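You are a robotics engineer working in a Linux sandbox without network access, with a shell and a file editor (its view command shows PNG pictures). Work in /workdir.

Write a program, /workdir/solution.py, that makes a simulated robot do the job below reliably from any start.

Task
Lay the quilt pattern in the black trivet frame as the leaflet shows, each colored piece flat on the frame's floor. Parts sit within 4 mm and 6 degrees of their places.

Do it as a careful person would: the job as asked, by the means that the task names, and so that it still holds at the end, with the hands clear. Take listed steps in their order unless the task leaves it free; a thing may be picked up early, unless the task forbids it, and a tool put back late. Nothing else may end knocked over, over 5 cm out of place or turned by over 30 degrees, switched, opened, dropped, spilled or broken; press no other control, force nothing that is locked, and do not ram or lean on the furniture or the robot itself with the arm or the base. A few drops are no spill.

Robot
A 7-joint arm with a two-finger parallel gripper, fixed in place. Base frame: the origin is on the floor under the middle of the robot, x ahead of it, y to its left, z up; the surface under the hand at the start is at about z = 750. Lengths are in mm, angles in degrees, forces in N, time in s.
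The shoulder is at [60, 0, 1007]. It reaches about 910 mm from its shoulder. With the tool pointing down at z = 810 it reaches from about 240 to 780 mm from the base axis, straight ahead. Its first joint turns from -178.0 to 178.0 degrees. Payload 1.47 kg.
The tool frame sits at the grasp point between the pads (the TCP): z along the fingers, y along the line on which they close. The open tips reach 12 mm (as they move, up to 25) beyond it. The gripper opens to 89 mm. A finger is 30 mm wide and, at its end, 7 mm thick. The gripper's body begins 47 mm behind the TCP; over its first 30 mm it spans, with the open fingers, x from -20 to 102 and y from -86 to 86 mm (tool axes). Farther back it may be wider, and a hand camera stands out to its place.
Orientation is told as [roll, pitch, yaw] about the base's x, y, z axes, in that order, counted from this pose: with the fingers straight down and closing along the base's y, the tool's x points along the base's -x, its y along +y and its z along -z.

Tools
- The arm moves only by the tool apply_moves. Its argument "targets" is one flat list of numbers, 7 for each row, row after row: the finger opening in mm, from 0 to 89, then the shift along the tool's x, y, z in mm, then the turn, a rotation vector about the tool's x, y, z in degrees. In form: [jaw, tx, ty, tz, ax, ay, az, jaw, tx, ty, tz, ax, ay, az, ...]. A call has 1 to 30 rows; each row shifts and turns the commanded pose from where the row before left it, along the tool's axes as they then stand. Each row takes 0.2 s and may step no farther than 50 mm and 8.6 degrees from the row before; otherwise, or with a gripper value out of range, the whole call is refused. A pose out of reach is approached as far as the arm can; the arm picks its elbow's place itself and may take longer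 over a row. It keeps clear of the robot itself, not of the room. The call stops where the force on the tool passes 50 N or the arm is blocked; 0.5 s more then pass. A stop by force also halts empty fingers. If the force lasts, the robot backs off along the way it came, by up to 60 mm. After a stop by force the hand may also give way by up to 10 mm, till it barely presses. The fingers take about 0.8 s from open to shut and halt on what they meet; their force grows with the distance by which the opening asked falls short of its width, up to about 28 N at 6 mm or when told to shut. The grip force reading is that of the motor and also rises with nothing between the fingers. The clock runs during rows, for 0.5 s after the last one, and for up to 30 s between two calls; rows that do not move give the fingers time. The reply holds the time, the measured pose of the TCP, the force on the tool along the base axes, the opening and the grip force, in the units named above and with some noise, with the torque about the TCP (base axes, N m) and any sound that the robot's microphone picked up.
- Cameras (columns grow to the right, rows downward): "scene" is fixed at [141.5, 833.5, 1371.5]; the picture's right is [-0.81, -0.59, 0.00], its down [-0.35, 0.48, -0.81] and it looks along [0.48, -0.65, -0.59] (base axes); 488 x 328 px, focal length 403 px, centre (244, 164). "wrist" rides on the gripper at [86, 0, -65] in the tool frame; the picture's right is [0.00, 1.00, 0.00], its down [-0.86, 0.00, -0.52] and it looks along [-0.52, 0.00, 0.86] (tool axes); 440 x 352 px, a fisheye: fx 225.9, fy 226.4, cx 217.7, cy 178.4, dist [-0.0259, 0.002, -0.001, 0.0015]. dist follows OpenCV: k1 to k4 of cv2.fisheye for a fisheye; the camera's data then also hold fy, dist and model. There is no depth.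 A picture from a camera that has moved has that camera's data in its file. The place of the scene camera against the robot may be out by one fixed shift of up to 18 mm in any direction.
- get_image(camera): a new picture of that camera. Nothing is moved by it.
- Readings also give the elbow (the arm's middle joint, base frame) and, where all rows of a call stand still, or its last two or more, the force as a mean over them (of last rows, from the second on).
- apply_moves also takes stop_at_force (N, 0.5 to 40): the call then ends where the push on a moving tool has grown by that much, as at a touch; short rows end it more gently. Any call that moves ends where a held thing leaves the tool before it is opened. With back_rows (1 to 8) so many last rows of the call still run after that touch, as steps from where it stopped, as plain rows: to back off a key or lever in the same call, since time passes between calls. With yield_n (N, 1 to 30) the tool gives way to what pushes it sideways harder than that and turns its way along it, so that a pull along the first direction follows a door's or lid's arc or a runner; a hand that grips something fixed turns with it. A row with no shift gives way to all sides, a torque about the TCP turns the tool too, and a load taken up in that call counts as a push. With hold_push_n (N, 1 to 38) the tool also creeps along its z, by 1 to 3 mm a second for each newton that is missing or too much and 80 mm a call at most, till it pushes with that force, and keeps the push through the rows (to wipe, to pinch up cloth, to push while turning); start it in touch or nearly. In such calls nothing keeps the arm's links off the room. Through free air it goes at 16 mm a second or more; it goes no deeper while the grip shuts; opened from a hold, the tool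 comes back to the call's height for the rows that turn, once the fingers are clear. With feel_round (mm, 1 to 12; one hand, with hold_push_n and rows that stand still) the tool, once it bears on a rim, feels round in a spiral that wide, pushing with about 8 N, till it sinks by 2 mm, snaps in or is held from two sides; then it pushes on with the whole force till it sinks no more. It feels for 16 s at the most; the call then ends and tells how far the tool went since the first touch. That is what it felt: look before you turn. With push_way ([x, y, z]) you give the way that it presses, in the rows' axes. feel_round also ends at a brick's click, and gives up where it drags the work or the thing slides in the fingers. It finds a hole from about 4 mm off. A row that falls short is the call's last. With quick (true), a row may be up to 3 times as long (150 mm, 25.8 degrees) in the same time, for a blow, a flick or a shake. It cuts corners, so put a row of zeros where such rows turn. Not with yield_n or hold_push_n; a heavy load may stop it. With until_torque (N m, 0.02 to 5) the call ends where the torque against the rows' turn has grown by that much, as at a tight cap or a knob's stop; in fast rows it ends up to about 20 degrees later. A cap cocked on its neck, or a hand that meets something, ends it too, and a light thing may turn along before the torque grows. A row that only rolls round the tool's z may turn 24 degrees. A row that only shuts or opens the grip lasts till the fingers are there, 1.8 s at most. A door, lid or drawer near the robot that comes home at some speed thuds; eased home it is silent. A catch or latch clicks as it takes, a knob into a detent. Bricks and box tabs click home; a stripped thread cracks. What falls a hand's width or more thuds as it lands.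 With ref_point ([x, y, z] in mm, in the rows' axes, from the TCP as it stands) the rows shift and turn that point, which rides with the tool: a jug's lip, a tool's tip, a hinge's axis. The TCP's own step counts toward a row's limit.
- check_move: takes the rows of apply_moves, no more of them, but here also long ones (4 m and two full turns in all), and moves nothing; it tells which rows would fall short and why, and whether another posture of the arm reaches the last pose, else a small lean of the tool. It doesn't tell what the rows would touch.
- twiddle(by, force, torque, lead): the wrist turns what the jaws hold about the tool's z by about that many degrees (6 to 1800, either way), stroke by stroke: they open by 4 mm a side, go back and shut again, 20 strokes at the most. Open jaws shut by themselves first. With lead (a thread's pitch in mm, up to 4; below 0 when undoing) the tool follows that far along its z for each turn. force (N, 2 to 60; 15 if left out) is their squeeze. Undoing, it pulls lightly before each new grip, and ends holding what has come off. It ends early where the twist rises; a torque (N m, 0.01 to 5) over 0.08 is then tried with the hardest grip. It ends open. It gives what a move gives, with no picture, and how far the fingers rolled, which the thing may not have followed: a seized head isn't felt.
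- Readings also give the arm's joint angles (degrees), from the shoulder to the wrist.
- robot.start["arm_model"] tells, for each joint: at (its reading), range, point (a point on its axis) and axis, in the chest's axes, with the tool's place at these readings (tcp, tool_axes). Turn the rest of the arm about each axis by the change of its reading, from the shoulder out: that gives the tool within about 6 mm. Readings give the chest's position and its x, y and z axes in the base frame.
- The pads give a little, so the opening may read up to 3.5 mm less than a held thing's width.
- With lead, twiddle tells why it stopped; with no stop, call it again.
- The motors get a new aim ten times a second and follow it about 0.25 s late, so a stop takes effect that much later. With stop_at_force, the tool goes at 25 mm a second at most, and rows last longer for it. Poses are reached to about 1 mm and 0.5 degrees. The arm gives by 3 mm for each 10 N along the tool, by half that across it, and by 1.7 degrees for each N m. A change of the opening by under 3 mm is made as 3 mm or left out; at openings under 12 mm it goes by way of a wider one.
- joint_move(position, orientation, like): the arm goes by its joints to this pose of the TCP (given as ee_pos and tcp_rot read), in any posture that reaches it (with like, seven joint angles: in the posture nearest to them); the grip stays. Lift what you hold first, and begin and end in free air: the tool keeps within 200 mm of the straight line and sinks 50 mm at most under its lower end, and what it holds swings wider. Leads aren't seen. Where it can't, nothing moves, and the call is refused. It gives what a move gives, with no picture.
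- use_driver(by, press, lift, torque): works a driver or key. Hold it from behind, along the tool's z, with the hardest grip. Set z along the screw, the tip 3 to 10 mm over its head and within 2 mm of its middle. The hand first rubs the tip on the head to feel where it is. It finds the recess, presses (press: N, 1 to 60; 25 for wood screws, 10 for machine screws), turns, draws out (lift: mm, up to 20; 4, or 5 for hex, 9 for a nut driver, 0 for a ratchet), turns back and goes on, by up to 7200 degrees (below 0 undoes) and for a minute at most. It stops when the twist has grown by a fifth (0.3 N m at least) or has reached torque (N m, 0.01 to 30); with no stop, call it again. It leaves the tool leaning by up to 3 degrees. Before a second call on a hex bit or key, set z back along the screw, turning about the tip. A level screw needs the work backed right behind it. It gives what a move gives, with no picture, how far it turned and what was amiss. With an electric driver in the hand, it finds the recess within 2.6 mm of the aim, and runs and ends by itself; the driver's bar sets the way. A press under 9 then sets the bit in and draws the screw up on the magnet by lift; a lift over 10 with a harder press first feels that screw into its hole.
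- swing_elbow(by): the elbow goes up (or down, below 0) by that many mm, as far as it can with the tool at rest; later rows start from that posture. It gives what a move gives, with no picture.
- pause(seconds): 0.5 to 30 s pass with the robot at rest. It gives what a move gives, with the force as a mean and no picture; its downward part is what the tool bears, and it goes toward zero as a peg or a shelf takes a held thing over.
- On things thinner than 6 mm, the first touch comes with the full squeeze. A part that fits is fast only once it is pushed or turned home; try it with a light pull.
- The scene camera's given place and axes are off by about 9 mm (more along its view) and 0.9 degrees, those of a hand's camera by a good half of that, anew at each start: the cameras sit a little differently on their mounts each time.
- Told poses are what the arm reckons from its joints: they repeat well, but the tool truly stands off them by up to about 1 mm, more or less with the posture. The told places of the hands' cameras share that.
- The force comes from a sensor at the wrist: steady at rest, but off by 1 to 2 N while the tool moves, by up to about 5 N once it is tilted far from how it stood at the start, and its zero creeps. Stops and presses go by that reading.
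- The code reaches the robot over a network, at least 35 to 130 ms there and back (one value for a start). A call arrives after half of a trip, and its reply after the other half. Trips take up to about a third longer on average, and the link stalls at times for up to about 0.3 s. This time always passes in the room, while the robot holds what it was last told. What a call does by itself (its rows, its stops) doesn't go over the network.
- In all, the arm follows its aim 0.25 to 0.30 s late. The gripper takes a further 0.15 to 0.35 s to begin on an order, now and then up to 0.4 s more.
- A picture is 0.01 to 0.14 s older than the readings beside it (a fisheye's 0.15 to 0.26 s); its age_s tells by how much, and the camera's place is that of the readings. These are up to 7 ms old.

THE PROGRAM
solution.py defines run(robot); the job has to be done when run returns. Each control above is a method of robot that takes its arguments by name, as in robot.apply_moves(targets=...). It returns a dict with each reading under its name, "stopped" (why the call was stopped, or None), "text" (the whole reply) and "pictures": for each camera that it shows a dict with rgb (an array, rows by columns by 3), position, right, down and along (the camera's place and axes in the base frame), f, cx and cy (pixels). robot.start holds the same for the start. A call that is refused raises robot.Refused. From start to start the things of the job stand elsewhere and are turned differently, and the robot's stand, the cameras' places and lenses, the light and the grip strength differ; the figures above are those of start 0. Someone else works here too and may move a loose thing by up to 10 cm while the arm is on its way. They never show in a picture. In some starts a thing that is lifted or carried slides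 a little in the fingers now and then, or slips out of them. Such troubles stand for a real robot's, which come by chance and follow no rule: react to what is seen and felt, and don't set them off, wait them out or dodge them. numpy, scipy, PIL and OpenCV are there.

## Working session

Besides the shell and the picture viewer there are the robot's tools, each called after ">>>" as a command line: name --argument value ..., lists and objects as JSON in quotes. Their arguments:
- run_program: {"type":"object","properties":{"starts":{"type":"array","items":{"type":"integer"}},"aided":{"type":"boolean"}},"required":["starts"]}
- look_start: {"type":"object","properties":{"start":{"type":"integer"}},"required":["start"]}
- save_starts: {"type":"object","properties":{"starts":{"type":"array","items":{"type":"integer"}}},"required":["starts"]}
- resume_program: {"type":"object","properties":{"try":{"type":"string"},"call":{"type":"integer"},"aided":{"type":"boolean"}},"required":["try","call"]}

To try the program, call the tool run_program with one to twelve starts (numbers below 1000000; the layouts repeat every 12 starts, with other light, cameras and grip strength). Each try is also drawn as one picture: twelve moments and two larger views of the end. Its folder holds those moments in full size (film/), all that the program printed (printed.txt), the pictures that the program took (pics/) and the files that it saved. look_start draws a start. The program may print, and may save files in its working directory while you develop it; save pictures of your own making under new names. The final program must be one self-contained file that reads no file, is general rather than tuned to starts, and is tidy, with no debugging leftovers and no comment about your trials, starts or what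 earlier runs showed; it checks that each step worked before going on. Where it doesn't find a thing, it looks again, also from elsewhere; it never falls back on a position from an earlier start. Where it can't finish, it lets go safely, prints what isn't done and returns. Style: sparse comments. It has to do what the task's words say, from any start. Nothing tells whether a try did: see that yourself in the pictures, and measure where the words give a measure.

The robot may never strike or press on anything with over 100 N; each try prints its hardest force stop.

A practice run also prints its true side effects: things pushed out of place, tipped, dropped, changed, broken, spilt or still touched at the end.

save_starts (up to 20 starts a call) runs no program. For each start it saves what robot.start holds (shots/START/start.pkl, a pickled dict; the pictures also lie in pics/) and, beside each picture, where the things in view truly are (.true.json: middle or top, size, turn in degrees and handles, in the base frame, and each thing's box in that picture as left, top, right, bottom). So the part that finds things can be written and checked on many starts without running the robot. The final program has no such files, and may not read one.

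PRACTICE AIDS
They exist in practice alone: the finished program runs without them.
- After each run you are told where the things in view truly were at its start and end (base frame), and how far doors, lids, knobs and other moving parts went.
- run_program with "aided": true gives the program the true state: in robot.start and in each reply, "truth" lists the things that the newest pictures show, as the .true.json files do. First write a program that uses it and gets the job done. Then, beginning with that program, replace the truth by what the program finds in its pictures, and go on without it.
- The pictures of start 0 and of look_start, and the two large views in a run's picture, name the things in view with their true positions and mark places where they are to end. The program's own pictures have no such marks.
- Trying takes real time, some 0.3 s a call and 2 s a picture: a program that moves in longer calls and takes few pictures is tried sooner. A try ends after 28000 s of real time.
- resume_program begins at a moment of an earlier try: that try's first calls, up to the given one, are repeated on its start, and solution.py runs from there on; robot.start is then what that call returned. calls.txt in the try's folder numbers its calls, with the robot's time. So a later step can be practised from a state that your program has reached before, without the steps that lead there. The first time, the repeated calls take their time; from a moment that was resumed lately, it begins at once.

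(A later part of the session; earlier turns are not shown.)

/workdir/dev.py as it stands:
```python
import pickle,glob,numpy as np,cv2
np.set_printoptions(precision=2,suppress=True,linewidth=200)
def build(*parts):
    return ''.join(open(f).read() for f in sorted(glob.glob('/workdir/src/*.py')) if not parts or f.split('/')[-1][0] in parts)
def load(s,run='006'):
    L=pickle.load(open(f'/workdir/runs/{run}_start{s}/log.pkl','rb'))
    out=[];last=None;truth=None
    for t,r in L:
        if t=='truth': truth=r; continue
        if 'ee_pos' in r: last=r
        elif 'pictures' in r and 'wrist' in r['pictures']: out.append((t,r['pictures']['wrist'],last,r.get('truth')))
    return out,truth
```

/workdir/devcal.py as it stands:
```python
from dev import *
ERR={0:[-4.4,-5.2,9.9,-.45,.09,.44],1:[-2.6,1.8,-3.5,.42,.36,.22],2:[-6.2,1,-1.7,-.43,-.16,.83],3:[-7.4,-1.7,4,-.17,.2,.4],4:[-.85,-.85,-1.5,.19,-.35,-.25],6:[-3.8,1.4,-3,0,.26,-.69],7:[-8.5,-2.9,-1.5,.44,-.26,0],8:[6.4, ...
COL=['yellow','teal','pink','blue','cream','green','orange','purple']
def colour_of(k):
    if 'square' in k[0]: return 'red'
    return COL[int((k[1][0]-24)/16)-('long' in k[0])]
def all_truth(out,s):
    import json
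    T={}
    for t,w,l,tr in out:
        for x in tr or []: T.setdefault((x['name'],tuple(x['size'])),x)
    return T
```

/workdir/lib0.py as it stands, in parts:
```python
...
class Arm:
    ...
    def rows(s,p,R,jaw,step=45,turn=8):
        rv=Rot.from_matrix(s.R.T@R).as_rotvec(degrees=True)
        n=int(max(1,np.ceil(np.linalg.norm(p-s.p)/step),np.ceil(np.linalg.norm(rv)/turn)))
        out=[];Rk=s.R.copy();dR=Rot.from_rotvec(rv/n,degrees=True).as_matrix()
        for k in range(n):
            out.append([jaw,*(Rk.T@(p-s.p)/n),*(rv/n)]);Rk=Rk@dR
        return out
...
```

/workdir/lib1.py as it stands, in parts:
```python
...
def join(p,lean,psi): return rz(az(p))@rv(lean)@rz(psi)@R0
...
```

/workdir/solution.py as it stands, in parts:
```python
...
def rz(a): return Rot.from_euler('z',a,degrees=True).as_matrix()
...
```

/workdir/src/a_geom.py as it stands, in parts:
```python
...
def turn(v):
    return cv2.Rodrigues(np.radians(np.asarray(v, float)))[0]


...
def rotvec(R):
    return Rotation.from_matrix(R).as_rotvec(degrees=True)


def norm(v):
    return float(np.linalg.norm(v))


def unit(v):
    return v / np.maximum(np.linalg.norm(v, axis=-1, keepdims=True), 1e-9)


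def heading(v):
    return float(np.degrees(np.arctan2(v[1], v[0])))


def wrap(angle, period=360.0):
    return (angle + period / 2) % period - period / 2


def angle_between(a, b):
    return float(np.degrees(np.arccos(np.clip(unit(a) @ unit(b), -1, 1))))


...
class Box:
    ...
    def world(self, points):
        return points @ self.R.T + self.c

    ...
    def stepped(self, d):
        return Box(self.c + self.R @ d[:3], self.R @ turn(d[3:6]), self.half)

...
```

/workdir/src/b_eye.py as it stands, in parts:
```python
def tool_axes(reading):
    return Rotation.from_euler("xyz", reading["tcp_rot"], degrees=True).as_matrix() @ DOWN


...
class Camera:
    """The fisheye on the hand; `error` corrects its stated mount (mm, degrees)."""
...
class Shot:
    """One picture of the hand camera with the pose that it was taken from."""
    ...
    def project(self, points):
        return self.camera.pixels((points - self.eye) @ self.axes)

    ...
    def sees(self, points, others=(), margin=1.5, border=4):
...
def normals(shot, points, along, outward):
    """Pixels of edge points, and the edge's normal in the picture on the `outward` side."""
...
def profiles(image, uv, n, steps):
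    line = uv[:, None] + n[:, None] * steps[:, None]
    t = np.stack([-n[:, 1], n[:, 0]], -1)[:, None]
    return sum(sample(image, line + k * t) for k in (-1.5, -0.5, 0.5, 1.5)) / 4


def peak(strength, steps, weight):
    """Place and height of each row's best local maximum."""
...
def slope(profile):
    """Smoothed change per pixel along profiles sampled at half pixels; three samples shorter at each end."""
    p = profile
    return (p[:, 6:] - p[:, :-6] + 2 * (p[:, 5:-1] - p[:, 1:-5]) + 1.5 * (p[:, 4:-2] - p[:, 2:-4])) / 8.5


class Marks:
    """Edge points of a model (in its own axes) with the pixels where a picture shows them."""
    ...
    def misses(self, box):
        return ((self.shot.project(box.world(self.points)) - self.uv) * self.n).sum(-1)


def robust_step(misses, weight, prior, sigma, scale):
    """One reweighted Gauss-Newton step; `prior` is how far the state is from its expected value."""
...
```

```bash
cd /workdir && cat t2.py t3.py t5.py mont.py; ls runs/006_start0 runs/006_start0/pics | head -60; cat shots/0/pics/*.true.json | head -c 2500; nproc; free -g
```

```text
from dev import *
exec(build('a','b'))
import sys
def ring(h,z,n):
    t=np.linspace(-h+4,h-4,n);P=[];T=[];O=[]
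    for k in range(4):
        R=rz(90*k);P.append(np.c_[np.full(n,h),t,np.full(n,z)]@R.T);T+=[R@Y]*n;O+=[R@X]*n
    return np.vstack(P),np.array(T),np.array(O)
def frame_marks(shot,F,W,dims):
    grey=shot.rgb.mean(2);res=[]
    e=F.local(shot.eye)
    for kind,(h,z) in enumerate([(dims[0],12),(dims[0],0),(dims[1],12),(dims[2],6)]):
        P,T,O=ring(h,z,40)
        d=((e-P)*O).sum(1)
        ok=[d<-3,d>15,(d>5)|(d<-25),d<-25][kind]&shot.sees(F.world(P),margin=3 if W<5 else 10)
        P,T,O,d=P[ok],T[ok],O[ok],d[ok]
        if not len(P): continue
        uv,n=normals(shot,F.world(P),T@F.R.T,O@F.R.T)
        st=np.arange(-W-2,W+2.1,.5)
        g=slope(profiles(grey,uv,n,st))*(1,1,1,-1)[kind]
        s,hh=peak(g,st[3:-3],np.ones(len(st)-6))
        ok=hh>[4,4,1.2,1.2][kind]
        m=Marks(shot,P[ok],(uv+n*s[:,None])[ok],n[ok],np.ones(ok.sum()));m.kind=np.where((kind==2)&(d[ok]>0),4,kind);m.h=hh[ok];m.mm=1/np.abs(((shot.project(F.world(P+O))-uv)*n).sum(1))[ok];res.append(m)
    return res
for s in range(12):
    if s==5: continue
    out,truth=load(s);start=pickle.load(open(f'shots/{s}/start.pkl','rb'))
    cam=Camera(start);shots=[Shot(cam,w,l) for t,w,l,_ in out if t=='frame']
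    t=[v for k,v in truth.items() if 'frame' in k[0]][0]
    F=Box([*t['centre'][:2],750],rz(t['yaw']),[85,85,12]);dims=[85,77,77]
    for W,sc in [(20,10),(14,5),(8,2),(4,1),(2,.5),(2,.4),(2,.4)]:
        M=[m for sh in shots for m in frame_marks(sh,F,W,dims)]
        use=[m for m in M if len(m.kind) and m.kind[0]==0 or W>4 and len(m.kind) and m.kind[0]==1]
        e0=cam.error.copy()
        def mis(d):
            cam.error=e0+d[:6];G=F.stepped(np.array([d[6],d[7],0,0,0,d[8]]))
            return np.concatenate([m.misses(G) for m in use])
        d,sd=robust_step(mis,np.concatenate([m.weight for m in use]),np.r_[e0,0,0,0],[8,8,8,1,1,1,30,30,10],sc)
        cam.error=e0+d[:6];F=F.stepped(np.array([d[6],d[7],0,0,0,d[8]]))
    r=np.concatenate([m.misses(F) for m in M]);k=np.concatenate([m.kind for m in M]);mm=np.concatenate([m.mm for m in M]);hh=np.concatenate([m.h for m in M])
    print(s,cam.error,F.c[:2]-t['centre'][:2],round(wrap(F.yaw-t['yaw']),2),' | '.join('%d %.2f±%.2f h%.0f'%((k==j).sum(),-np.median((r*mm)[k==j]),1.48*np.median(np.abs(r[k==j]-np.median(r[k==j]))),np.median(hh[k==j])) for j in range(5) if (k==j).any()))
from dev import *
exec(build('a','b'))
import sys
def ring(h,z,n):
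    t=np.linspace(-h+4,h-4,n);P=[];T=[];O=[]
    for k in range(4):
        R=rz(90*k);P.append(np.c_[np.full(n,h),t,np.full(n,z)]@R.T);T+=[R@Y]*n;O+=[R@X]*n
    return np.vstack(P),np.array(T),np.array(O)
def frame_marks(shot,F,W,dims):
    grey=shot.rgb.mean(2);res=[]
    e=F.local(shot.eye)
    for kind,(h,z) in enumerate([(dims[0],11),(dims[0],0),(dims[1],12),(dims[2],6)]):
        P,T,O=ring(h,z,40)
        d=((e-P)*O).sum(1)
        ok=[d<-3,d>15,(d>5)|(d<-25),d<-25][kind]&shot.sees(F.world(P),margin=3 if W<5 else 10)
        P,T,O,d=P[ok],T[ok],O[ok],d[ok]
        if not len(P): continue
        uv,n=normals(shot,F.world(P),T@F.R.T,O@F.R.T)
        st=np.arange(-W-2,W+2.1,.5)
        g=slope(profiles(grey,uv,n,st))*(1,1,1,-1)[kind]
        s,hh=peak(g,st[3:-3],np.ones(len(st)-6))
        ok=hh>[4,4,1.2,1.2][kind]
        m=Marks(shot,P[ok],(uv+n*s[:,None])[ok],n[ok],np.ones(ok.sum()));m.kind=np.where((kind==2)&(d[ok]>0),4,kind);m.h=hh[ok];m.mm=1/np.abs(((shot.project(F.world(P+O))-uv)*n).sum(1))[ok];res.append(m)
    return res
for s in range(12):
    if s==5: continue
    out,truth=load(s);start=pickle.load(open(f'shots/{s}/start.pkl','rb'))
    cam=Camera(start);shots=[Shot(cam,w,l) for t,w,l,_ in out if t=='frame']
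    t=[v for k,v in truth.items() if 'frame' in k[0]][0]
    F=Box([*t['centre'][:2],750],rz(t['yaw']),[85,85,12]);dims=[85,77,77]
    for W,sc in [(20,10),(14,5),(8,2),(4,1),(2,.5),(2,.4),(2,.4)]:
        M=[m for sh in shots for m in frame_marks(sh,F,W,dims)]
        use=[m for m in M if len(m.kind) and m.kind[0]==0 or W>4 and len(m.kind) and m.kind[0]==1]
        e0=cam.error.copy();use=use if W>4 else [m for m in M if len(m.kind) and m.kind[0]!=1]
        def mis(d):
            cam.error=e0+d[:6];G=F.stepped(np.array([d[6],d[7],0,0,0,d[8]]))
            o=[]
            for m in use:
                k=m.kind[0];j={0:0,1:0,2:1,4:1,3:2}[k];P=m.points.copy();i=np.abs(P[:,:2]).argmax(1);P[np.arange(len(P)),i]+=np.sign(P[np.arange(len(P)),i])*d[9+j]
                o.append(Marks(m.shot,P,m.uv,m.n,1).misses(G))
            return np.concatenate(o)
        d,sd=robust_step(mis,np.concatenate([m.weight for m in use]),np.r_[e0,0,0,0,0,0,0],[8,8,8,1,1,1,30,30,10]+[.01 if W>4 else 3]*3,sc)
        dims=np.array(dims)+d[9:];cam.error=e0+d[:6];F=F.stepped(np.array([d[6],d[7],0,0,0,d[8]]))
    r=np.concatenate([m.misses(F) for m in M]);k=np.concatenate([m.kind for m in M]);mm=np.concatenate([m.mm for m in M]);hh=np.concatenate([m.h for m in M])
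    print(s,dims,sd[[2,9]],cam.error,F.c[:2]-t['centre'][:2],round(wrap(F.yaw-t['yaw']),2),' | '.join('%d %.2f±%.2f h%.0f'%((k==j).sum(),-np.median((r*mm)[k==j]),1.48*np.median(np.abs(r[k==j]-np.median(r[k==j]))),np.median(hh[k==j])) for j in range(5) if (k==j).any()))
from devcal import *
exec(build('a','b'))
import time
BGR=np.array([(160,0,120),(0,120,255),(0,150,0),(150,220,220),(255,50,0),(200,130,255),(160,160,0),(0,230,230),(0,0,220),(30,50,90),(130,130,130),(0,0,0)],np.uint8)
ims=[]
for s,i in [(1,1),(9,2),(9,3),(6,11),(0,5),(10,0),(4,13),(9,12)]:
    out,_=load(s);cam=Camera(pickle.load(open(f'shots/{s}/start.pkl','rb')));cam.error=np.array(ERR[s])
    t0=time.time();sh=Shot(cam,*out[i][1:3]);t1=time.time()-t0
    L=BGR[sh.labels];P=sh.on_plane(750).reshape(-1,3);L[~sh.sees(P).reshape(L.shape[:2])]//=3
    ims.append(np.vstack([sh.rgb[...,::-1].astype(np.uint8),L]))
print(t1)
cv2.imwrite('v/a.png',np.vstack([np.hstack(ims[:4]),np.hstack(ims[4:])]))
import sys, cv2, numpy as np
def mont(files, out, cols, scale=1):
    ims=[cv2.imread(f) for f in files]
    ims=[cv2.resize(i,None,fx=scale,fy=scale,interpolation=cv2.INTER_CUBIC) for i in ims]
    h=max(i.shape[0] for i in ims); w=max(i.shape[1] for i in ims)
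    rows=(len(ims)+cols-1)//cols
    M=np.zeros((rows*h,cols*w,3),np.uint8)
    for k,i in enumerate(ims):
        M[k//cols*h:k//cols*h+i.shape[0],k%cols*w:k%cols*w+i.shape[1]]=i
    cv2.imwrite(out,M)
if __name__=='__main__':
    mont(sys.argv[4:],sys.argv[1],int(sys.argv[2]),float(sys.argv[3]))
runs/006_start0:
calls.txt
film
film.png
log.pkl
pics
printed.txt
solution.py

runs/006_start0/pics:
000_scene.json
000_scene.png
000_wrist.json
000_wrist.png
004_wrist.json
004_wrist.png
006_wrist.json
006_wrist.png
008_wrist.json
008_wrist.png
011_wrist.json
011_wrist.png
013_wrist.json
013_wrist.png
017_wrist.json
017_wrist.png
019_wrist.json
019_wrist.png
022_wrist.json
022_wrist.png
026_wrist.json
026_wrist.png
029_wrist.json
029_wrist.png
032_wrist.json
032_wrist.png
042_wrist.json
042_wrist.png
046_wrist.json
046_wrist.png
048_wrist.json
048_wrist.png
050_wrist.json
050_wrist.png
053_wrist.json
053_wrist.png
{"time_s": 0.0, "things": [{"name": "trivet frame", "centre": [571.0, 110.0, 756.0], "size": [170.0, 170.0, 12.0], "yaw": -90.0, "tilt": 0, "foot_top_z": [750.0, 762.0], "box": [234, 136, 325, 193]}, {"name": "square inlay block", "centre": [683.0, -289.0, 763.0], "size": [24.0, 24.0, 13.0], "yaw": 66.0, "tilt": 32, "foot_top_z": [749.0, 776.0], "box": [310, 87, 321, 94]}, {"name": "short inlay log", "centre": [526.0, 257.0, 764.0], "size": [24.0, 16.0, 13.0], "yaw": 84.0, "tilt": 0, "foot_top_z": [758.0, 771.0], "box": [256, 191, 269, 203]}, {"name": "long inlay log", "centre": [573.0, -75.0, 764.0], "size": [40.0, 16.0, 13.0], "yaw": -90.0, "tilt": 0, "foot_top_z": [758.0, 771.0], "box": [308, 122, 320, 133]}, {"name": "short inlay log", "centre": [525.0, 467.0, 764.0], "size": [40.0, 16.0, 13.0], "yaw": 143.0, "tilt": 0, "foot_top_z": [758.0, 771.0], "box": [195,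 246, 208, 267]}, {"name": "long inlay log", "centre": [670.0, 438.0, 764.0], "size": [56.0, 16.0, 13.0], "yaw": -5.0, "tilt": 0, "foot_top_z": [758.0, 771.0], "box": [148, 208, 171, 228]}, {"name": "short inlay log", "centre": [483.0, -250.0, 764.0], "size": [56.0, 16.0, 13.0], "yaw": 103.0, "tilt": 0, "foot_top_z": [758.0, 771.0], "box": [364, 105, 373, 118]}, {"name": "long inlay log", "centre": [601.0, 311.0, 764.0], "size": [72.0, 16.0, 13.0], "yaw": -90.0, "tilt": 0, "foot_top_z": [758.0, 771.0], "box": [209, 186, 234, 210]}, {"name": "short inlay log", "centre": [652.0, 245.0, 763.0], "size": [72.0, 16.0, 13.0], "yaw": 82.0, "tilt": 10, "foot_top_z": [750.0, 776.0], "box": [209, 168, 235, 184]}, {"name": "long inlay log", "centre": [704.0, -207.0, 764.0], "size": [88.0, 16.0, 13.0], "yaw": 81.0, "tilt": 0, "foot_top_z": [758.0, 771.0], "box": [287, 91, 308, 105]}, {"name": "short inlay log", "centre": [746.0, 379.0, 756.0], "size": [88.0, 16.0, 13.0], "yaw": -103.0, "tilt": 0, "foot_top_z": [750.0, 763.0], "box": [137, 182, 173, 205]}, {"name": "long inlay log", "centre": [684.0, 504.0, 764.0], "size": [104.0, 16.0, 13.0], "yaw": -137.0, "tilt": 0, "foot_top_z": [758.0, 771.0], "box": [105, 226, 158, 241]}, {"name": "short inlay log", "centre": [699.0, 335.0, 764.0], "size": [104.0, 16.0, 13.0], "yaw": -90.0, "tilt": 0, "foot_top_z": [758.0, 771.0], "box": [164, 173, 200, 203]}, {"name": "long inlay log", "centre": [632.0, -49.0, 764.0], "size": [120.0, 16.0, 13.0], "yaw": 74.0, "tilt": 0, "foot_top_z": [758.0, 771.0], "box": [274, 116, 308, 135]}, {"name": "short inlay log", "centre": [52
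               total        used        free      shared  buff/cache   available
Mem:               3           0           3           0           0           3
Swap:              0           0           0
```

View /workdir/start0/pics/000_scene.png

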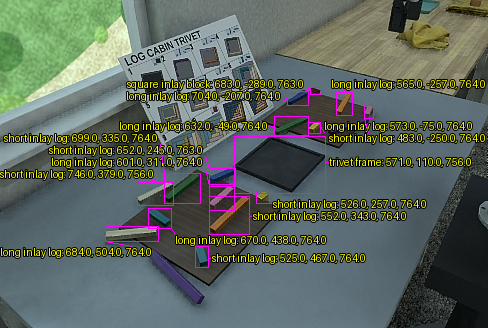

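```bash
cd /workdir && ls runs/006_start1/pics/*wrist.png | tr '\n' ' ' && python3 mont.py v/a.png 4 1 $(ls runs/006_start1/pics/*wrist.png | sed -n 2,13p); nproc; python3 - <<'E'
from devcal import *
for s in range(12):
    out,truth=load(s)
    T=all_truth(out,s)
    print(s,len(T),' '.join('%s%d(%d,%d,%d y%d t%d)'%(colour_of(k)[:2] if 'inlay' in k[0] else k[0][:5],k[1][0],*v['centre'],v['yaw'],v['tilt']) for k,v in T.items() if v['tilt']>3 or 'inlay' not in k[0]))
E
```

```text
runs/006_start1/pics/000_wrist.png runs/006_start1/pics/004_wrist.png runs/006_start1/pics/006_wrist.png runs/006_start1/pics/008_wrist.png runs/006_start1/pics/011_wrist.png runs/006_start1/pics/013_wrist.png runs/006_start1/pics/017_wrist.png runs/006_start1/pics/020_wrist.png runs/006_start1/pics/022_wrist.png runs/006_start1/pics/026_wrist.png runs/006_start1/pics/029_wrist.png runs/006_start1/pics/032_wrist.png runs/006_start1/pics/042_wrist.png runs/006_start1/pics/046_wrist.png runs/006_start1/pics/048_wrist.png runs/006_start1/pics/050_wrist.png runs/006_start1/pics/053_wrist.png 2
0 16 trive170(571,110,756 y-90 t0) re24(683,-289,763 y66 t32) bl72(652,245,763 y82 t10)
1 16 trive170(481,102,756 y-150 t0) ye40(461,-85,758 y81 t90) pi56(548,-303,761 y-133 t11)
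2 16 trive170(582,50,756 y75 t0) ye24(530,187,758 y159 t90) te56(786,424,762 y162 t13)
3 16 trive170(552,106,756 y-92 t0) te40(728,516,761 y23 t20) cr104(554,541,761 y-92 t5) or136(682,-296,761 y170 t12)
4 16 trive170(622,114,756 y-83 t0) ye40(465,-125,762 y66 t21) te40(655,528,761 y-57 t15) te56(693,469,763 y24 t14) pi72(648,238,758 y-178 t90)
5 16 trive170(487,68,756 y71 t0) te40(470,473,758 y-168 t90) cr104(648,477,759 y-15 t39)
6 18 trive170(512,107,756 y-16 t0) ye24(467,256,759 y-94 t38) ye40(455,-168,758 y82 t90) te56(732,438,763 y6 t14) gr120(686,-34,764 y-49 t9)
7 16 trive170(607,124,756 y-179 t0) re24(688,-301,761 y-119 t18) bl72(677,232,758 y180 t90)
8 16 trive170(634,70,756 y158 t0) te56(744,393,761 y-146 t11)
9 16 trive170(622,83,756 y-170 t0) ye24(517,235,763 y-53 t38) te56(617,483,761 y109 t10) cr88(524,380,764 y6 t9) or136(567,-349,762 y-166 t13)
10 16 trive170(578,91,756 y-108 t0) te40(744,385,761 y-20 t13) cr88(723,535,761 y-110 t6)
11 16 trive170(508,98,756 y75 t0) ye24(625,248,762 y-72 t28) te56(627,524,761 y-49 t11) cr88(737,485,763 y-159 t9)
```

View /workdir/v/a.png

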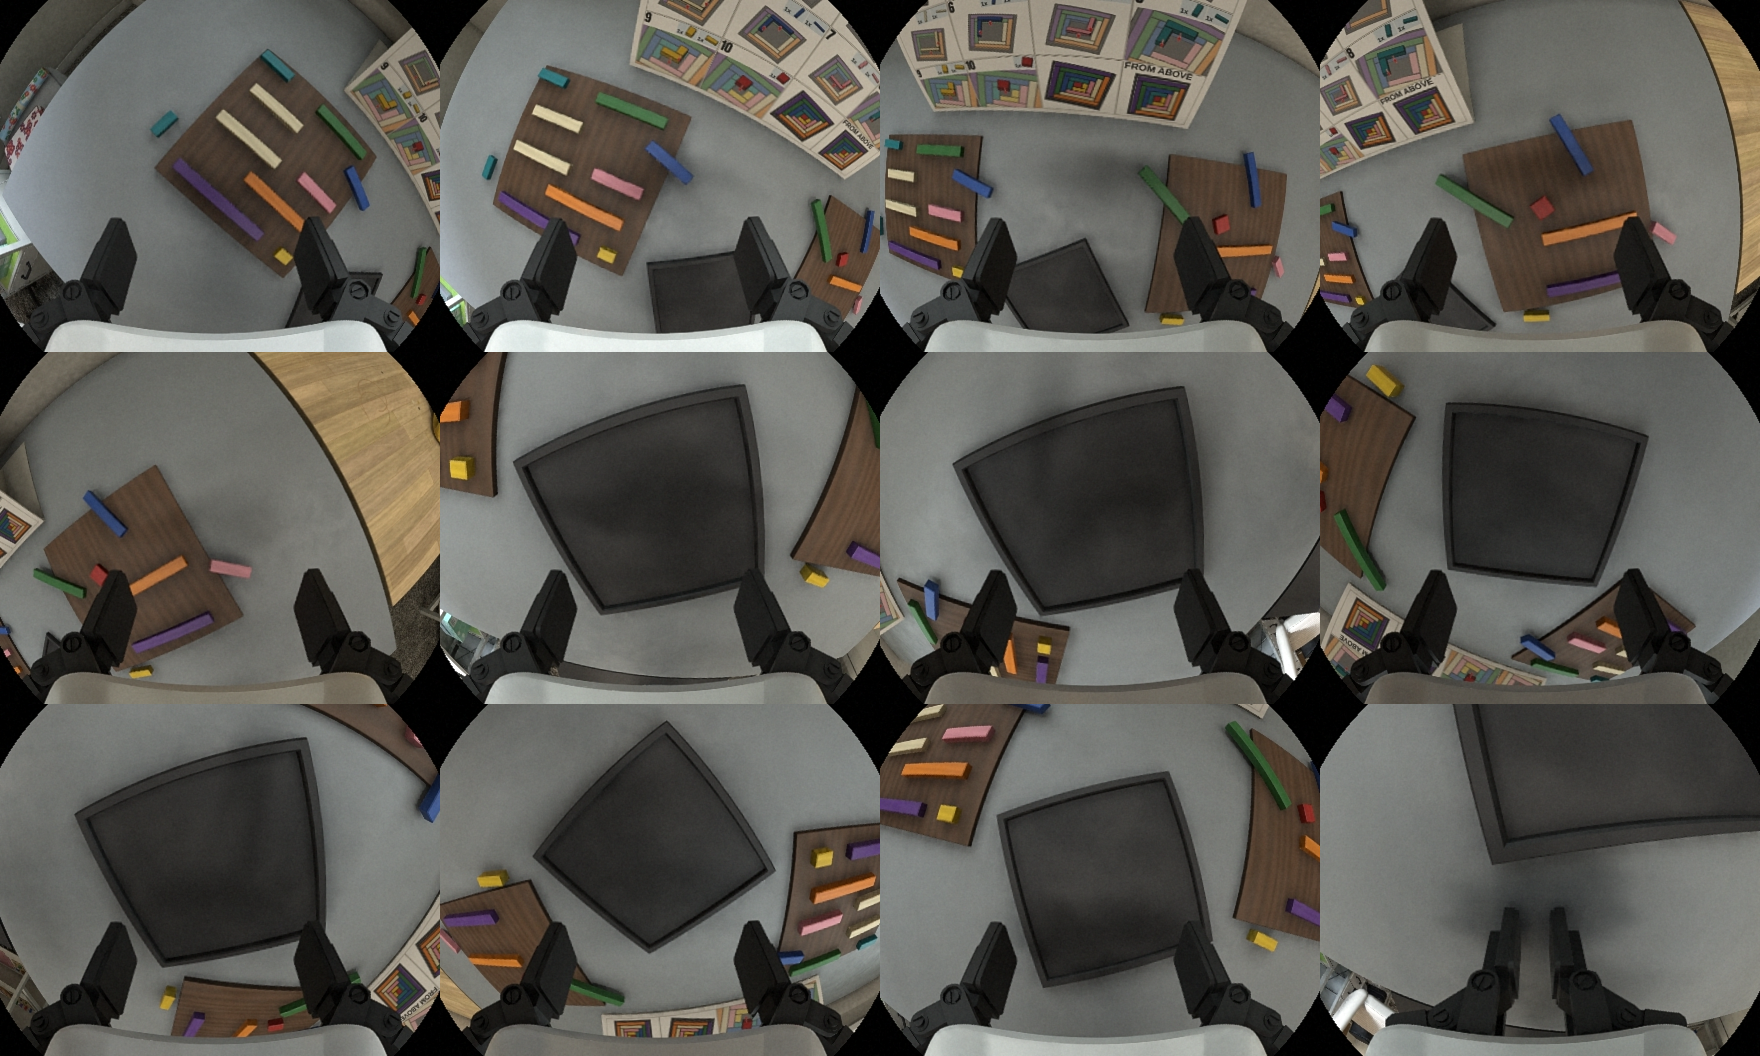

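```bash
cd /workdir && cat > src/c_arm.py <<'E'


def azimuth(p):
    return heading(p - SHOULDER)


def polar(radius, angle, z):
    return SHOULDER * [1, 1, 0] + rz(angle) @ [radius, 0, z]


def radius(p):
    return norm((p - SHOULDER)[:2])


def attitude(p, R):
    """The tool's lean (a rotation vector) and spin against the arm's plane; at spin 180 the camera is outermost."""
    local = rz(-azimuth(p)) @ R
    lean = unit(np.cross(-Z, local[:, 2])) * angle_between(-Z, local[:, 2])
    return lean, heading((turn(-lean) @ local @ DOWN)[:, 0]) % 360


def posed(p, outward=0.0, spin=180.0):
    return p, rz(azimuth(p)) @ turn(-Y * outward) @ rz(spin) @ DOWN


def reach_left(p, R):
    q = R.T @ (SHOULDER - p) + Z * 246.8
    return 648.9 - np.hypot(np.hypot(q[0], q[1]) - 76, q[2])


def reachable(p, R, spare=6.0):
    return reach_left(p, R) > spare and radius(p) > 260 and 18 < attitude(p, R)[1] < 342


def between(a, b, step=45.0):
    """Poses from a to b that never take the last joint across its stop."""
    (lean_a, spin_a), (lean_b, spin_b) = attitude(*a), attitude(*b)
    swing = abs(spin_b - spin_a + azimuth(b[0]) - azimuth(a[0])) + norm(lean_b - lean_a)
    count = int(np.ceil(max(norm(b[0] - a[0]) / step, swing / 7, 1)))
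    poses = []
    for t in np.arange(1, count + 1) / count:
        p = a[0] + (b[0] - a[0]) * t
        R = rz(azimuth(p)) @ turn(lean_a + (lean_b - lean_a) * t) @ rz(spin_a + (spin_b - spin_a) * t) @ DOWN
        poses.append((p, R))
    return poses


class Arm:
    """Moves the tool through absolute poses; `aim` is the pose last asked for, `pose` the one measured."""

    def __init__(self, robot):
        self.robot, self.camera = robot, Camera(robot.start)
        self.reading = robot.start
        self.aim, self.jaw = self.pose, 89.0

    @property
    def pose(self):
        return np.array(self.reading["ee_pos"], float), tool_axes(self.reading)

    @property
    def width(self):
        return self.reading["gripper_width"]

    def follow(self, poses, rest=0, **options):
        """Returns False if the move was stopped."""
        rows, (p, R) = [], self.aim
        for q, Q in poses:
            rows.append([self.jaw, *(R.T @ (q - p)), *rotvec(R.T @ Q)])
            p, R = q, Q
        rows += [[self.jaw, 0, 0, 0, 0, 0, 0]] * rest
        for k in range(0, len(rows), 30):
            self.reading = self.robot.apply_moves(targets=np.ravel(rows[k:k + 30]).tolist(), **options)
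            if self.reading["stopped"]:
                self.aim = self.pose
                return False
        self.aim = (p, R)
        if norm(self.pose[0] - p) > 8:
            self.aim = self.pose
        return True

    def go(self, *waypoints, step=45.0, rest=0, **options):
        legs = zip((self.aim, *waypoints), waypoints)
        return self.follow([pose for a, b in legs for pose in between(a, b, step)], rest, **options)

    def shift(self, by, **options):
        return self.go((self.aim[0] + by, self.aim[1]), **options)

    def correct(self, goal, within=0.5, tries=3, **options):
        """Takes out what the joints' friction has left between the tool and the goal."""
        for _ in range(tries):
            p, R = self.pose
            miss, twist = goal[0] - p, rotvec(goal[1] @ R.T)
            if np.abs(miss).max() < within and np.abs(twist).max() < 0.6 * within:
                break
            if not self.go((self.aim[0] + 0.8 * miss, turn(0.8 * twist) @ self.aim[1]), **options):
                return False
        return True

    def grip(self, jaw, rest=1):
        self.jaw = float(np.clip(jaw, 0, 89))
        self.follow([], rest)
        return self.width

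    def unfold(self, pose):
        p, R = pose
        angles = Rotation.from_matrix(R @ DOWN).as_euler("xyz", degrees=True)
        like = [azimuth(p), 0, 0, 110, 0, 70, 180 - attitude(p, R)[1]]
        self.reading = self.robot.joint_move(position=p.tolist(), orientation=angles.tolist(), like=like)
        self.aim = self.pose

    def look(self):
        return Shot(self.camera, self.robot.get_image(camera="wrist")["pictures"]["wrist"], self.reading)
E
cat > rec.py <<'E'


import pickle as _pk, zlib as _z
class _Rec:
    def __init__(s, robot):
        s.r, s.start, s.Refused, s.log = robot, robot.start, robot.Refused, [('start', {}, dict(robot.start))]
    def __getattr__(s, name):
        def call(**kw):
            out = getattr(s.r, name)(**kw)
            s.log.append((name, kw, dict(out)))
            return out
        return call
    def save(s):
        _pk.dump(s.log, open('log.pkl', 'wb'))
_run = run
def run(robot):
    r = _Rec(robot)
    try:
        _run(r)
    finally:
        r.save()
E
cat > x1.py <<'E'


def run(robot):
    a = Arm(robot)
    tr = robot.start['truth']; tr = tr['things'] if isinstance(tr, dict) else tr
    f = np.array([t for t in tr if 'frame' in t['name']][0]['centre'], float); f[2] = 0
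    a.unfold(posed(f + [-60, 0, 950]))
    for off, lean, spin in [((0,0,835),0,180),((-50,60,850),0,180),((-50,-60,850),0,180),((30,0,900),0,180),((0,0,835),0,110),((0,0,870),0,30),((0,0,860),25,30),((0,0,850),30,90),
                            ((-40,0,850),30,180),((-40,0,815),35,180),((0,0,850),30,270),((0,0,835),0,250),((0,0,870),0,330),((0,0,850),-20,180),((0,0,805),0,180)]:
        a.go(posed(f + off, lean, spin), rest=2); a.look()
    p = f + [0, 0, 800]
    a.jaw = 0; a.go(posed(p), rest=6)
E
cat > mk.py <<'E'
import sys
from dev import build
parts, *extra = sys.argv[1:]
open('solution.py', 'w').write(build(*([] if parts == 'all' else parts)) + ''.join(open(f).read() for f in extra))
E
python3 mk.py abc x1.py rec.py && python3 -c "import solution"
```

```text
(no output)
```

>>> run_program --starts '[1,2,8]' --aided true

```text
start 1: the program ran to its end; ended at 49 s after 32 calls; force stops 0; side effects: none; picture: runs/007_start1/film.png
truly, at the start (base frame, mm): trivet frame middle [481.0, 102.0, 756.0], turned -150.0 degrees; square inlay block middle [632.0, -130.0, 764.0], turned -157.0 degrees; short inlay log middle [504.0, 274.0, 764.0], turned -90.0 degrees; long inlay log middle [461.0, -85.0, 758.0], turned 81.0 degrees; short inlay log middle [531.0, 523.0, 756.0], turned 175.0 degrees; long inlay log middle [706.0, 461.0, 764.0], turned 86.0 degrees; short inlay log middle [548.0, -303.0, 761.0], turned -133.0 degrees; long inlay log middle [602.0, 299.0, 764.0], turned -90.0 degrees; short inlay log middle [655.0, 247.0, 764.0], turned -107.0 degrees; long inlay log middle [705.0, -185.0, 764.0], turned -161.0 degrees; short inlay log middle [650.0, 421.0, 764.0], turned -90.0 degrees; long inlay log middle [590.0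, 420.0, 764.0], turned -89.0 degrees; short inlay log middle [700.0, 323.0, 764.0], turned -90.0 degrees; long inlay log middle [660.0, -40.0, 764.0], turned -132.0 degrees; short inlay log middle [553.0, 330.0, 764.0], turned -90.0 degrees; long inlay log middle [589.0, -189.0, 764.0], turned -90.0 degrees
truly, at the end (base frame, mm): trivet frame middle [481.0, 102.0, 756.0], turned -150.0 degrees; square inlay block middle [632.0, -130.0, 764.0], turned -157.0 degrees; short inlay log middle [504.0, 274.0, 764.0], turned -90.0 degrees; long inlay log middle [461.0, -85.0, 758.0], turned 81.0 degrees; short inlay log middle [531.0, 523.0, 756.0], turned 175.0 degrees; long inlay log middle [706.0, 461.0, 764.0], turned 86.0 degrees; long inlay log middle [602.0, 299.0, 764.0], turned -90.0 degrees; short inlay log middle [655.0, 247.0, 764.0], turned -107.0 degrees; long inlay log middle [705.0, -185.0, 764.0], turned -161.0 degrees; short inlay log middle [650.0, 421.0, 764.0], turned -90.0 degrees; long inlay log middle [590.0, 420.0, 764.0], turned -89.0 degrees; short inlay log middle [700.0, 323.0, 764.0], turned -90.0 degrees; long inlay log middle [660.0, -40.0, 764.0], turned -132.0 degrees; short inlay log middle [553.0, 330.0, 764.0], turned -90.0 degrees; short inlay log middle [505.0, -179.0, 764.0], turned -92.0 degrees; long inlay log middle [503.0, 396.0, 764.0], turned -90.0 degrees

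start 2: the program ran to its end; ended at 47 s after 32 calls; force stops 0; side effects: none; picture: runs/007_start2/film.png
truly, at the start (base frame, mm): trivet frame middle [582.0, 50.0, 756.0], turned 75.0 degrees; square inlay block middle [690.0, -321.0, 764.0], turned 45.0 degrees; short inlay log middle [530.0, 187.0, 758.0], turned 159.0 degrees; long inlay log middle [731.0, -145.0, 764.0], turned -132.0 degrees; short inlay log middle [806.0, 332.0, 756.0], turned 113.0 degrees; long inlay log middle [786.0, 424.0, 762.0], turned 162.0 degrees; short inlay log middle [754.0, -313.0, 764.0], turned -73.0 degrees; long inlay log middle [534.0, 239.0, 764.0], turned -174.0 degrees; short inlay log middle [700.0, 269.0, 764.0], turned -90.0 degrees; long inlay log middle [747.0, -227.0, 764.0], turned 44.0 degrees; short inlay log middle [630.0, 427.0, 764.0], turned -49.0 degrees; long inlay log middle [526.0, 467.0, 756.0], turned -177.0 degrees; short inlay log middle [650.0, 231.0, 764.0], turned -73.0 degrees; long inlay log middle [684.0, -173.0, 764.0], turned -92.0 degrees; short inlay log middle [602.0, 293.0, 764.0], turned -90.0 degrees; long inlay log middle [639.0, -269.0, 764.0], turned -101.0 degrees
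truly, at the end (base frame, mm): trivet frame middle [529.0, 67.0, 756.0], turned 74.0 degrees; short inlay log middle [530.0, 187.0, 758.0], turned 159.0 degrees; long inlay log middle [731.0, -145.0, 764.0], turned -132.0 degrees; short inlay log middle [806.0, 332.0, 756.0], turned 113.0 degrees; long inlay log middle [786.0, 424.0, 762.0], turned 162.0 degrees; long inlay log middle [534.0, 239.0, 764.0], turned -174.0 degrees; short inlay log middle [700.0, 269.0, 764.0], turned -90.0 degrees; long inlay log middle [747.0, -227.0, 764.0], turned 44.0 degrees; short inlay log middle [630.0, 427.0, 764.0], turned -49.0 degrees; long inlay log middle [526.0, 467.0, 756.0], turned -177.0 degrees; short inlay log middle [650.0, 231.0, 764.0], turned -73.0 degrees; long inlay log middle [684.0, -173.0, 764.0], turned -92.0 degrees; short inlay log middle [602.0, 293.0, 764.0], turned -90.0 degrees; long inlay log middle [639.0, -269.0, 764.0], turned -101.0 degrees; short inlay log middle [535.0, -236.0, 764.0], turned 3.0 degrees; long inlay log middle [553.0, 359.0, 764.0], turned -90.0 degrees

start 8: the program ran to its end; ended at 47 s after 32 calls; force stops 0; side effects: none; picture: runs/007_start8/film.png
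truly, at the start (base frame, mm): trivet frame middle [634.0, 70.0, 756.0], turned 158.0 degrees; square inlay block middle [651.0, -355.0, 756.0], turned 4.0 degrees; short inlay log middle [515.0, 270.0, 764.0], turned -13.0 degrees; long inlay log middle [631.0, -121.0, 764.0], turned -152.0 degrees; short inlay log middle [638.0, 488.0, 756.0], turned 2.0 degrees; long inlay log middle [744.0, 393.0, 761.0], turned -146.0 degrees; short inlay log middle [499.0, -348.0, 756.0], turned 173.0 degrees; long inlay log middle [605.0, 239.0, 764.0], turned -109.0 degrees; short inlay log middle [650.0, 269.0, 764.0], turned -90.0 degrees; long inlay log middle [696.0, -194.0, 764.0], turned -90.0 degrees; short inlay log middle [637.0, 409.0, 764.0], turned 89.0 degrees; long inlay log middle [601.0, 383.0, 764.0], turned -90.0 degrees; short inlay log middle [699.0, 285.0, 764.0], turned -90.0 degrees; long inlay log middle [729.0, -311.0, 764.0], turned -83.0 degrees; short inlay log middle [552.0, 293.0, 764.0], turned -90.0 degrees; long inlay log middle [584.0, -232.0, 764.0], turned -90.0 degrees
truly, at the end (base frame, mm): trivet frame middle [634.0, 70.0, 756.0], turned 158.0 degrees; short inlay log middle [515.0, 270.0, 764.0], turned -13.0 degrees; long inlay log middle [631.0, -121.0, 764.0], turned -152.0 degrees; short inlay log middle [638.0, 488.0, 756.0], turned 2.0 degrees; long inlay log middle [744.0, 393.0, 761.0], turned -146.0 degrees; short inlay log middle [499.0, -348.0, 756.0], turned 173.0 degrees; long inlay log middle [605.0, 239.0, 764.0], turned -109.0 degrees; short inlay log middle [650.0, 269.0, 764.0], turned -90.0 degrees; long inlay log middle [696.0, -194.0, 764.0], turned -90.0 degrees; short inlay log middle [637.0, 409.0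, 764.0], turned 89.0 degrees; long inlay log middle [601.0, 383.0, 764.0], turned -90.0 degrees; short inlay log middle [699.0, 285.0, 764.0], turned -90.0 degrees; short inlay log middle [552.0, 293.0, 764.0], turned -90.0 degrees; long inlay log middle [584.0, -232.0, 764.0], turned -90.0 degrees; short inlay log middle [491.0, -180.0, 764.0], turned 9.0 degrees; long inlay log middle [468.0, 428.0, 764.0], turned 45.0 degrees
```

```bash
cd /workdir && cat >> dev.py <<'E'
def record(name):
    return pickle.load(open(f'/workdir/runs/{name}/log.pkl','rb'))
def things(r):
    t=r.get('truth') or []
    return t['things'] if isinstance(t,dict) else t
def pictures(L):
    out=[];last=L[0][2]
    for i,(n,kw,r) in enumerate(L):
        if 'ee_pos' in r: last=r
        if n=='get_image' and 'wrist' in r['pictures']: out.append((i,r['pictures']['wrist'],last,things(r)))
    return out
E
python3 - <<'E'
from dev import *
L=record('007_start2')
for i,w,l,tr in pictures(L):
    print(i,l['clock'],l['ee_pos'],[t['centre'] for t in tr if 'frame' in t['name']])
L=record('007_start1');P=pictures(L)
ims=[cv2.resize(np.clip((P[k][1]['rgb'][...,::-1]/255.)**.6*300,0,255).astype(np.uint8),None,fx=2,fy=2,interpolation=cv2.INTER_CUBIC) for k in (14,9)]
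cv2.imwrite('v/a.png',np.hstack(ims))
E
```

```text
3 5.2 [581.6, 49.8, 835.5] [[529.0, 67.0, 756.0]]
5 6.7 [531.8, 109.4, 850.2] [[529.0, 67.0, 756.0]]
7 8.4 [532.0, -10.9, 850.6] [[529.0, 67.0, 756.0]]
9 10.0 [612.0, 49.8, 900.5] [[529.0, 67.0, 756.0]]
11 13.1 [582.3, 49.7, 835.9] [[529.0, 67.0, 756.0]]
13 16.6 [581.7, 49.4, 870.1] [[529.0, 67.0, 756.0]]
15 18.4 [581.9, 49.7, 860.1] [[529.0, 67.0, 756.0]]
17 21.5 [581.8, 49.5, 849.7] [[529.0, 67.0, 756.0]]
19 25.2 [542.7, 49.2, 850.0] [[529.0, 67.0, 756.0]]
21 26.9 [542.3, 50.3, 815.5] [[529.0, 67.0, 756.0]]
23 30.8 [582.4, 49.8, 849.9] [[529.0, 67.0, 756.0]]
25 33.5 [581.5, 49.6, 834.5] [[529.0, 67.0, 756.0]]
27 36.9 [581.8, 49.5, 869.5] [[529.0, 67.0, 756.0]]
29 43.0 [581.6, 49.7, 849.4] [[529.0, 67.0, 756.0]]
31 44.6 [581.7, 49.6, 804.6] [[529.0, 67.0, 756.0]]
```

View /workdir/v/a.png

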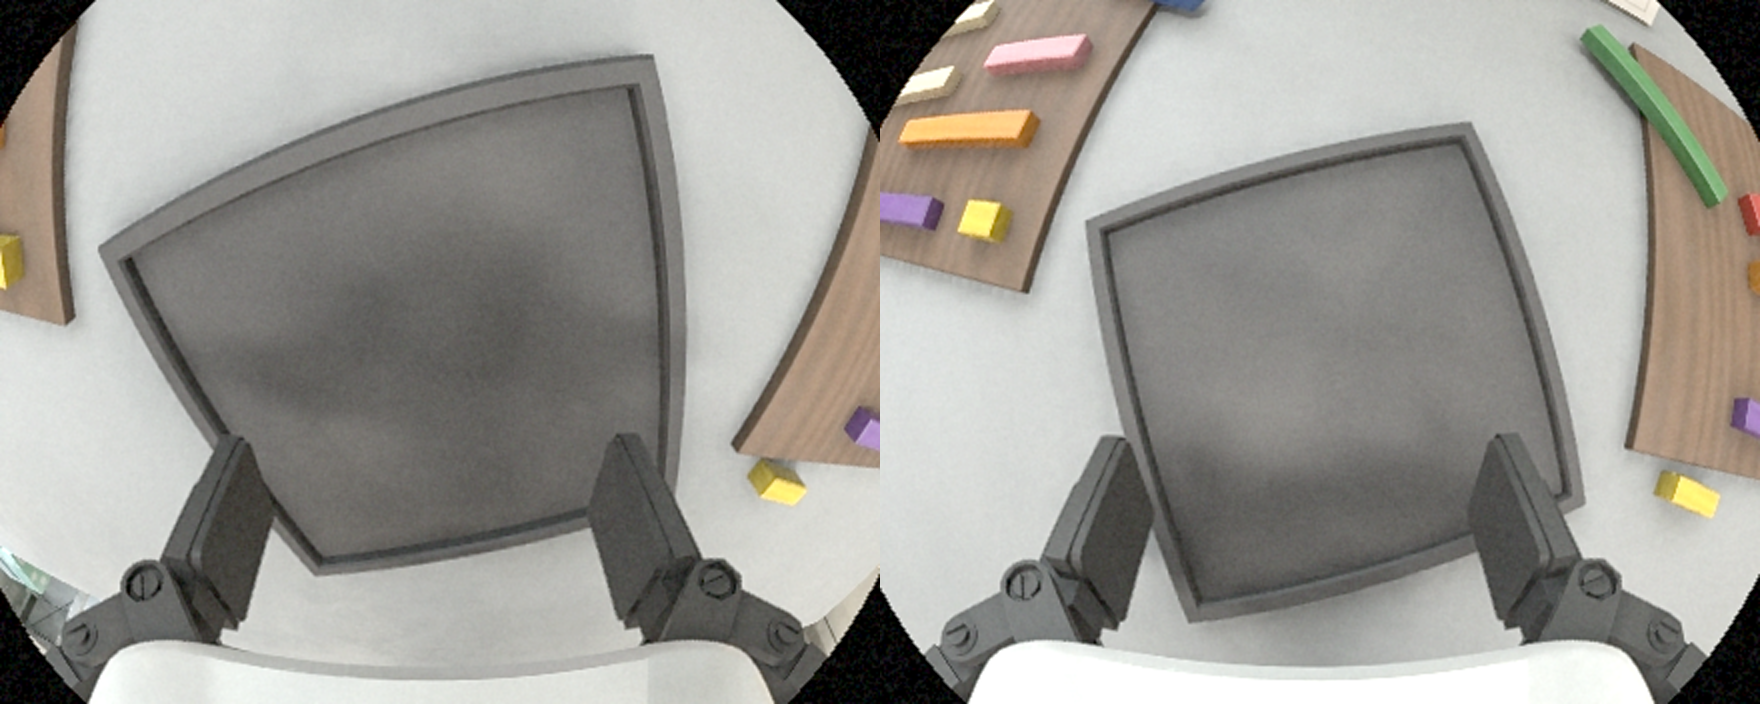

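```bash
cd /workdir && cat > t6.py <<'E'
from dev import *
exec(build('a','b'))
def ring(h,z,n):
    t=np.linspace(-h+5,h-5,n);P=[];T=[];O=[]
    for k in range(4):
        R=rz(90*k);P.append(np.c_[np.full(n,h),t,np.full(n,z)]@R.T);T+=[R@Y]*n;O+=[R@X]*n
    return np.vstack(P),np.array(T),np.array(O)
def frame_marks(shot,F,W,dims):
    res=[];e=F.local(shot.eye)
    for kind,(h,z) in enumerate(dims):
        P,T,O=ring(h,z,40)
        d=((e-P)*O).sum(1)/(e[2]-z)
        ok=[d<-.15,d>.15,(d<-.35),d<-.35][kind]&shot.sees(F.world(P),margin=3 if W<5 else 10)
        P,T,O,d=P[ok],T[ok],O[ok],d[ok]
        if not len(P): continue
        uv,n=normals(shot,F.world(P),T@F.R.T,O@F.R.T)
        st=np.arange(-W-2,W+2.1,.5)
        g=slope(profiles(shot.grey,uv,n,st))*(1,1,1,-1)[kind]
        s,hh=peak(g,st[3:-3],np.ones(len(st)-6))
        ok=hh>[4,4,1.2,1.2][kind]
        m=Marks(shot,P[ok],(uv+n*s[:,None])[ok],n[ok],np.ones(ok.sum()));m.kind=kind;m.O=O[ok];m.d=d[ok];m.mm=1/np.abs(((shot.project(F.world(P+O))-uv)*n).sum(1))[ok];res.append(m)
    return res
for s in (1,2,8):
    L=record(f'007_start{s}');cam=Camera(L[0][2]);PP=pictures(L);shots=[Shot(cam,w,l) for _,w,l,_ in PP]
    t=[v for v in PP[0][3] if 'frame' in v['name']][0]
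    F=Box([*t['centre'][:2],750],rz(t['yaw']),[85,85,12]);dims=np.array([[85,12],[85,0],[77,12],[77,6.]])
    for W,sc in [(20,10),(14,5),(8,2),(4,1),(2,.5),(2,.4),(2,.4),(1.5,.4),(1.5,.4)]:
        M=[m for sh in shots for m in frame_marks(sh,F,W,dims)]
        use=[m for m in M if m.kind<2 or W<4]
        e0=cam.error.copy()
        def mis(d):
            cam.error=e0+d[:6];G=F.stepped(np.array([d[6],d[7],0,0,0,d[8]]))
            return np.concatenate([Marks(m.shot,m.points+m.O*d[9+2*m.kind]+Z*d[10+2*m.kind]+m.O*0,m.uv+m.n*d[17]*(-1 if m.kind==3 else 1),m.n,1).misses(G) for m in use])
        fr=.01 if W>4 else 3
        d,sd=robust_step(mis,np.concatenate([m.weight for m in use]),np.r_[e0,np.zeros(12)],[8,8,8,1,1,1,30,30,10]+[fr,fr,fr,.01,fr,fr,fr,fr,.001],sc)
        dims=dims+d[9:17].reshape(4,2);cam.error=e0+d[:6];F=F.stepped(np.array([d[6],d[7],0,0,0,d[8]]))
    print(s,dims.ravel(),sd[9:17],'\n ',cam.error,sd[:6],F.c[:2]-t['centre'][:2],round(wrap(F.yaw-t['yaw']),2))
    print('  per shot',' '.join('%.2f'%np.std(np.clip(np.concatenate([m.misses(F) for m in M if m.shot is sh]),-1,1)) for sh in shots))
    for k in range(4):
        r=np.concatenate([m.misses(F)*m.mm for m in M if m.kind==k]);dd=np.concatenate([m.d for m in M if m.kind==k])
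        print('  ',k,len(r),[ '%.2f'%np.median(r[(dd>=a)&(dd<b)]) for a,b in [(-3,-1.3),(-1.3,-.9),(-.9,-.6),(-.6,-.35),(-.35,0),(0,.3),(.3,2)] if ((dd>=a)&(dd<b)).sum()>5])
E
python3 t6.py
```

```text
1 [83.83 11.76 85.    0.   77.18 12.14 75.83  6.41] [0.12 0.17 3.   0.01 0.13 0.21 0.12 0.17] 
  [-1.71  1.95 -3.51  0.18  0.28  0.42] [0.16 0.15 0.15 0.04 0.04 0.04] [ 0.21 -0.23] -0.22
  per shot 0.36 0.48 0.38 0.45 0.21 0.21 0.21 0.30 0.29 0.28 0.32 0.35 0.29 0.37 0.41
   0 1614 ['-0.35', '-0.05', '0.23', '-0.01', '-0.59']Traceback (most recent call last):
  File "/workdir/t6.py", line 40, in <module>
    r=np.concatenate([m.misses(F)*m.mm for m in M if m.kind==k]);dd=np.concatenate([m.d for m in M if m.kind==k])
ValueError: need at least one array to concatenate
```

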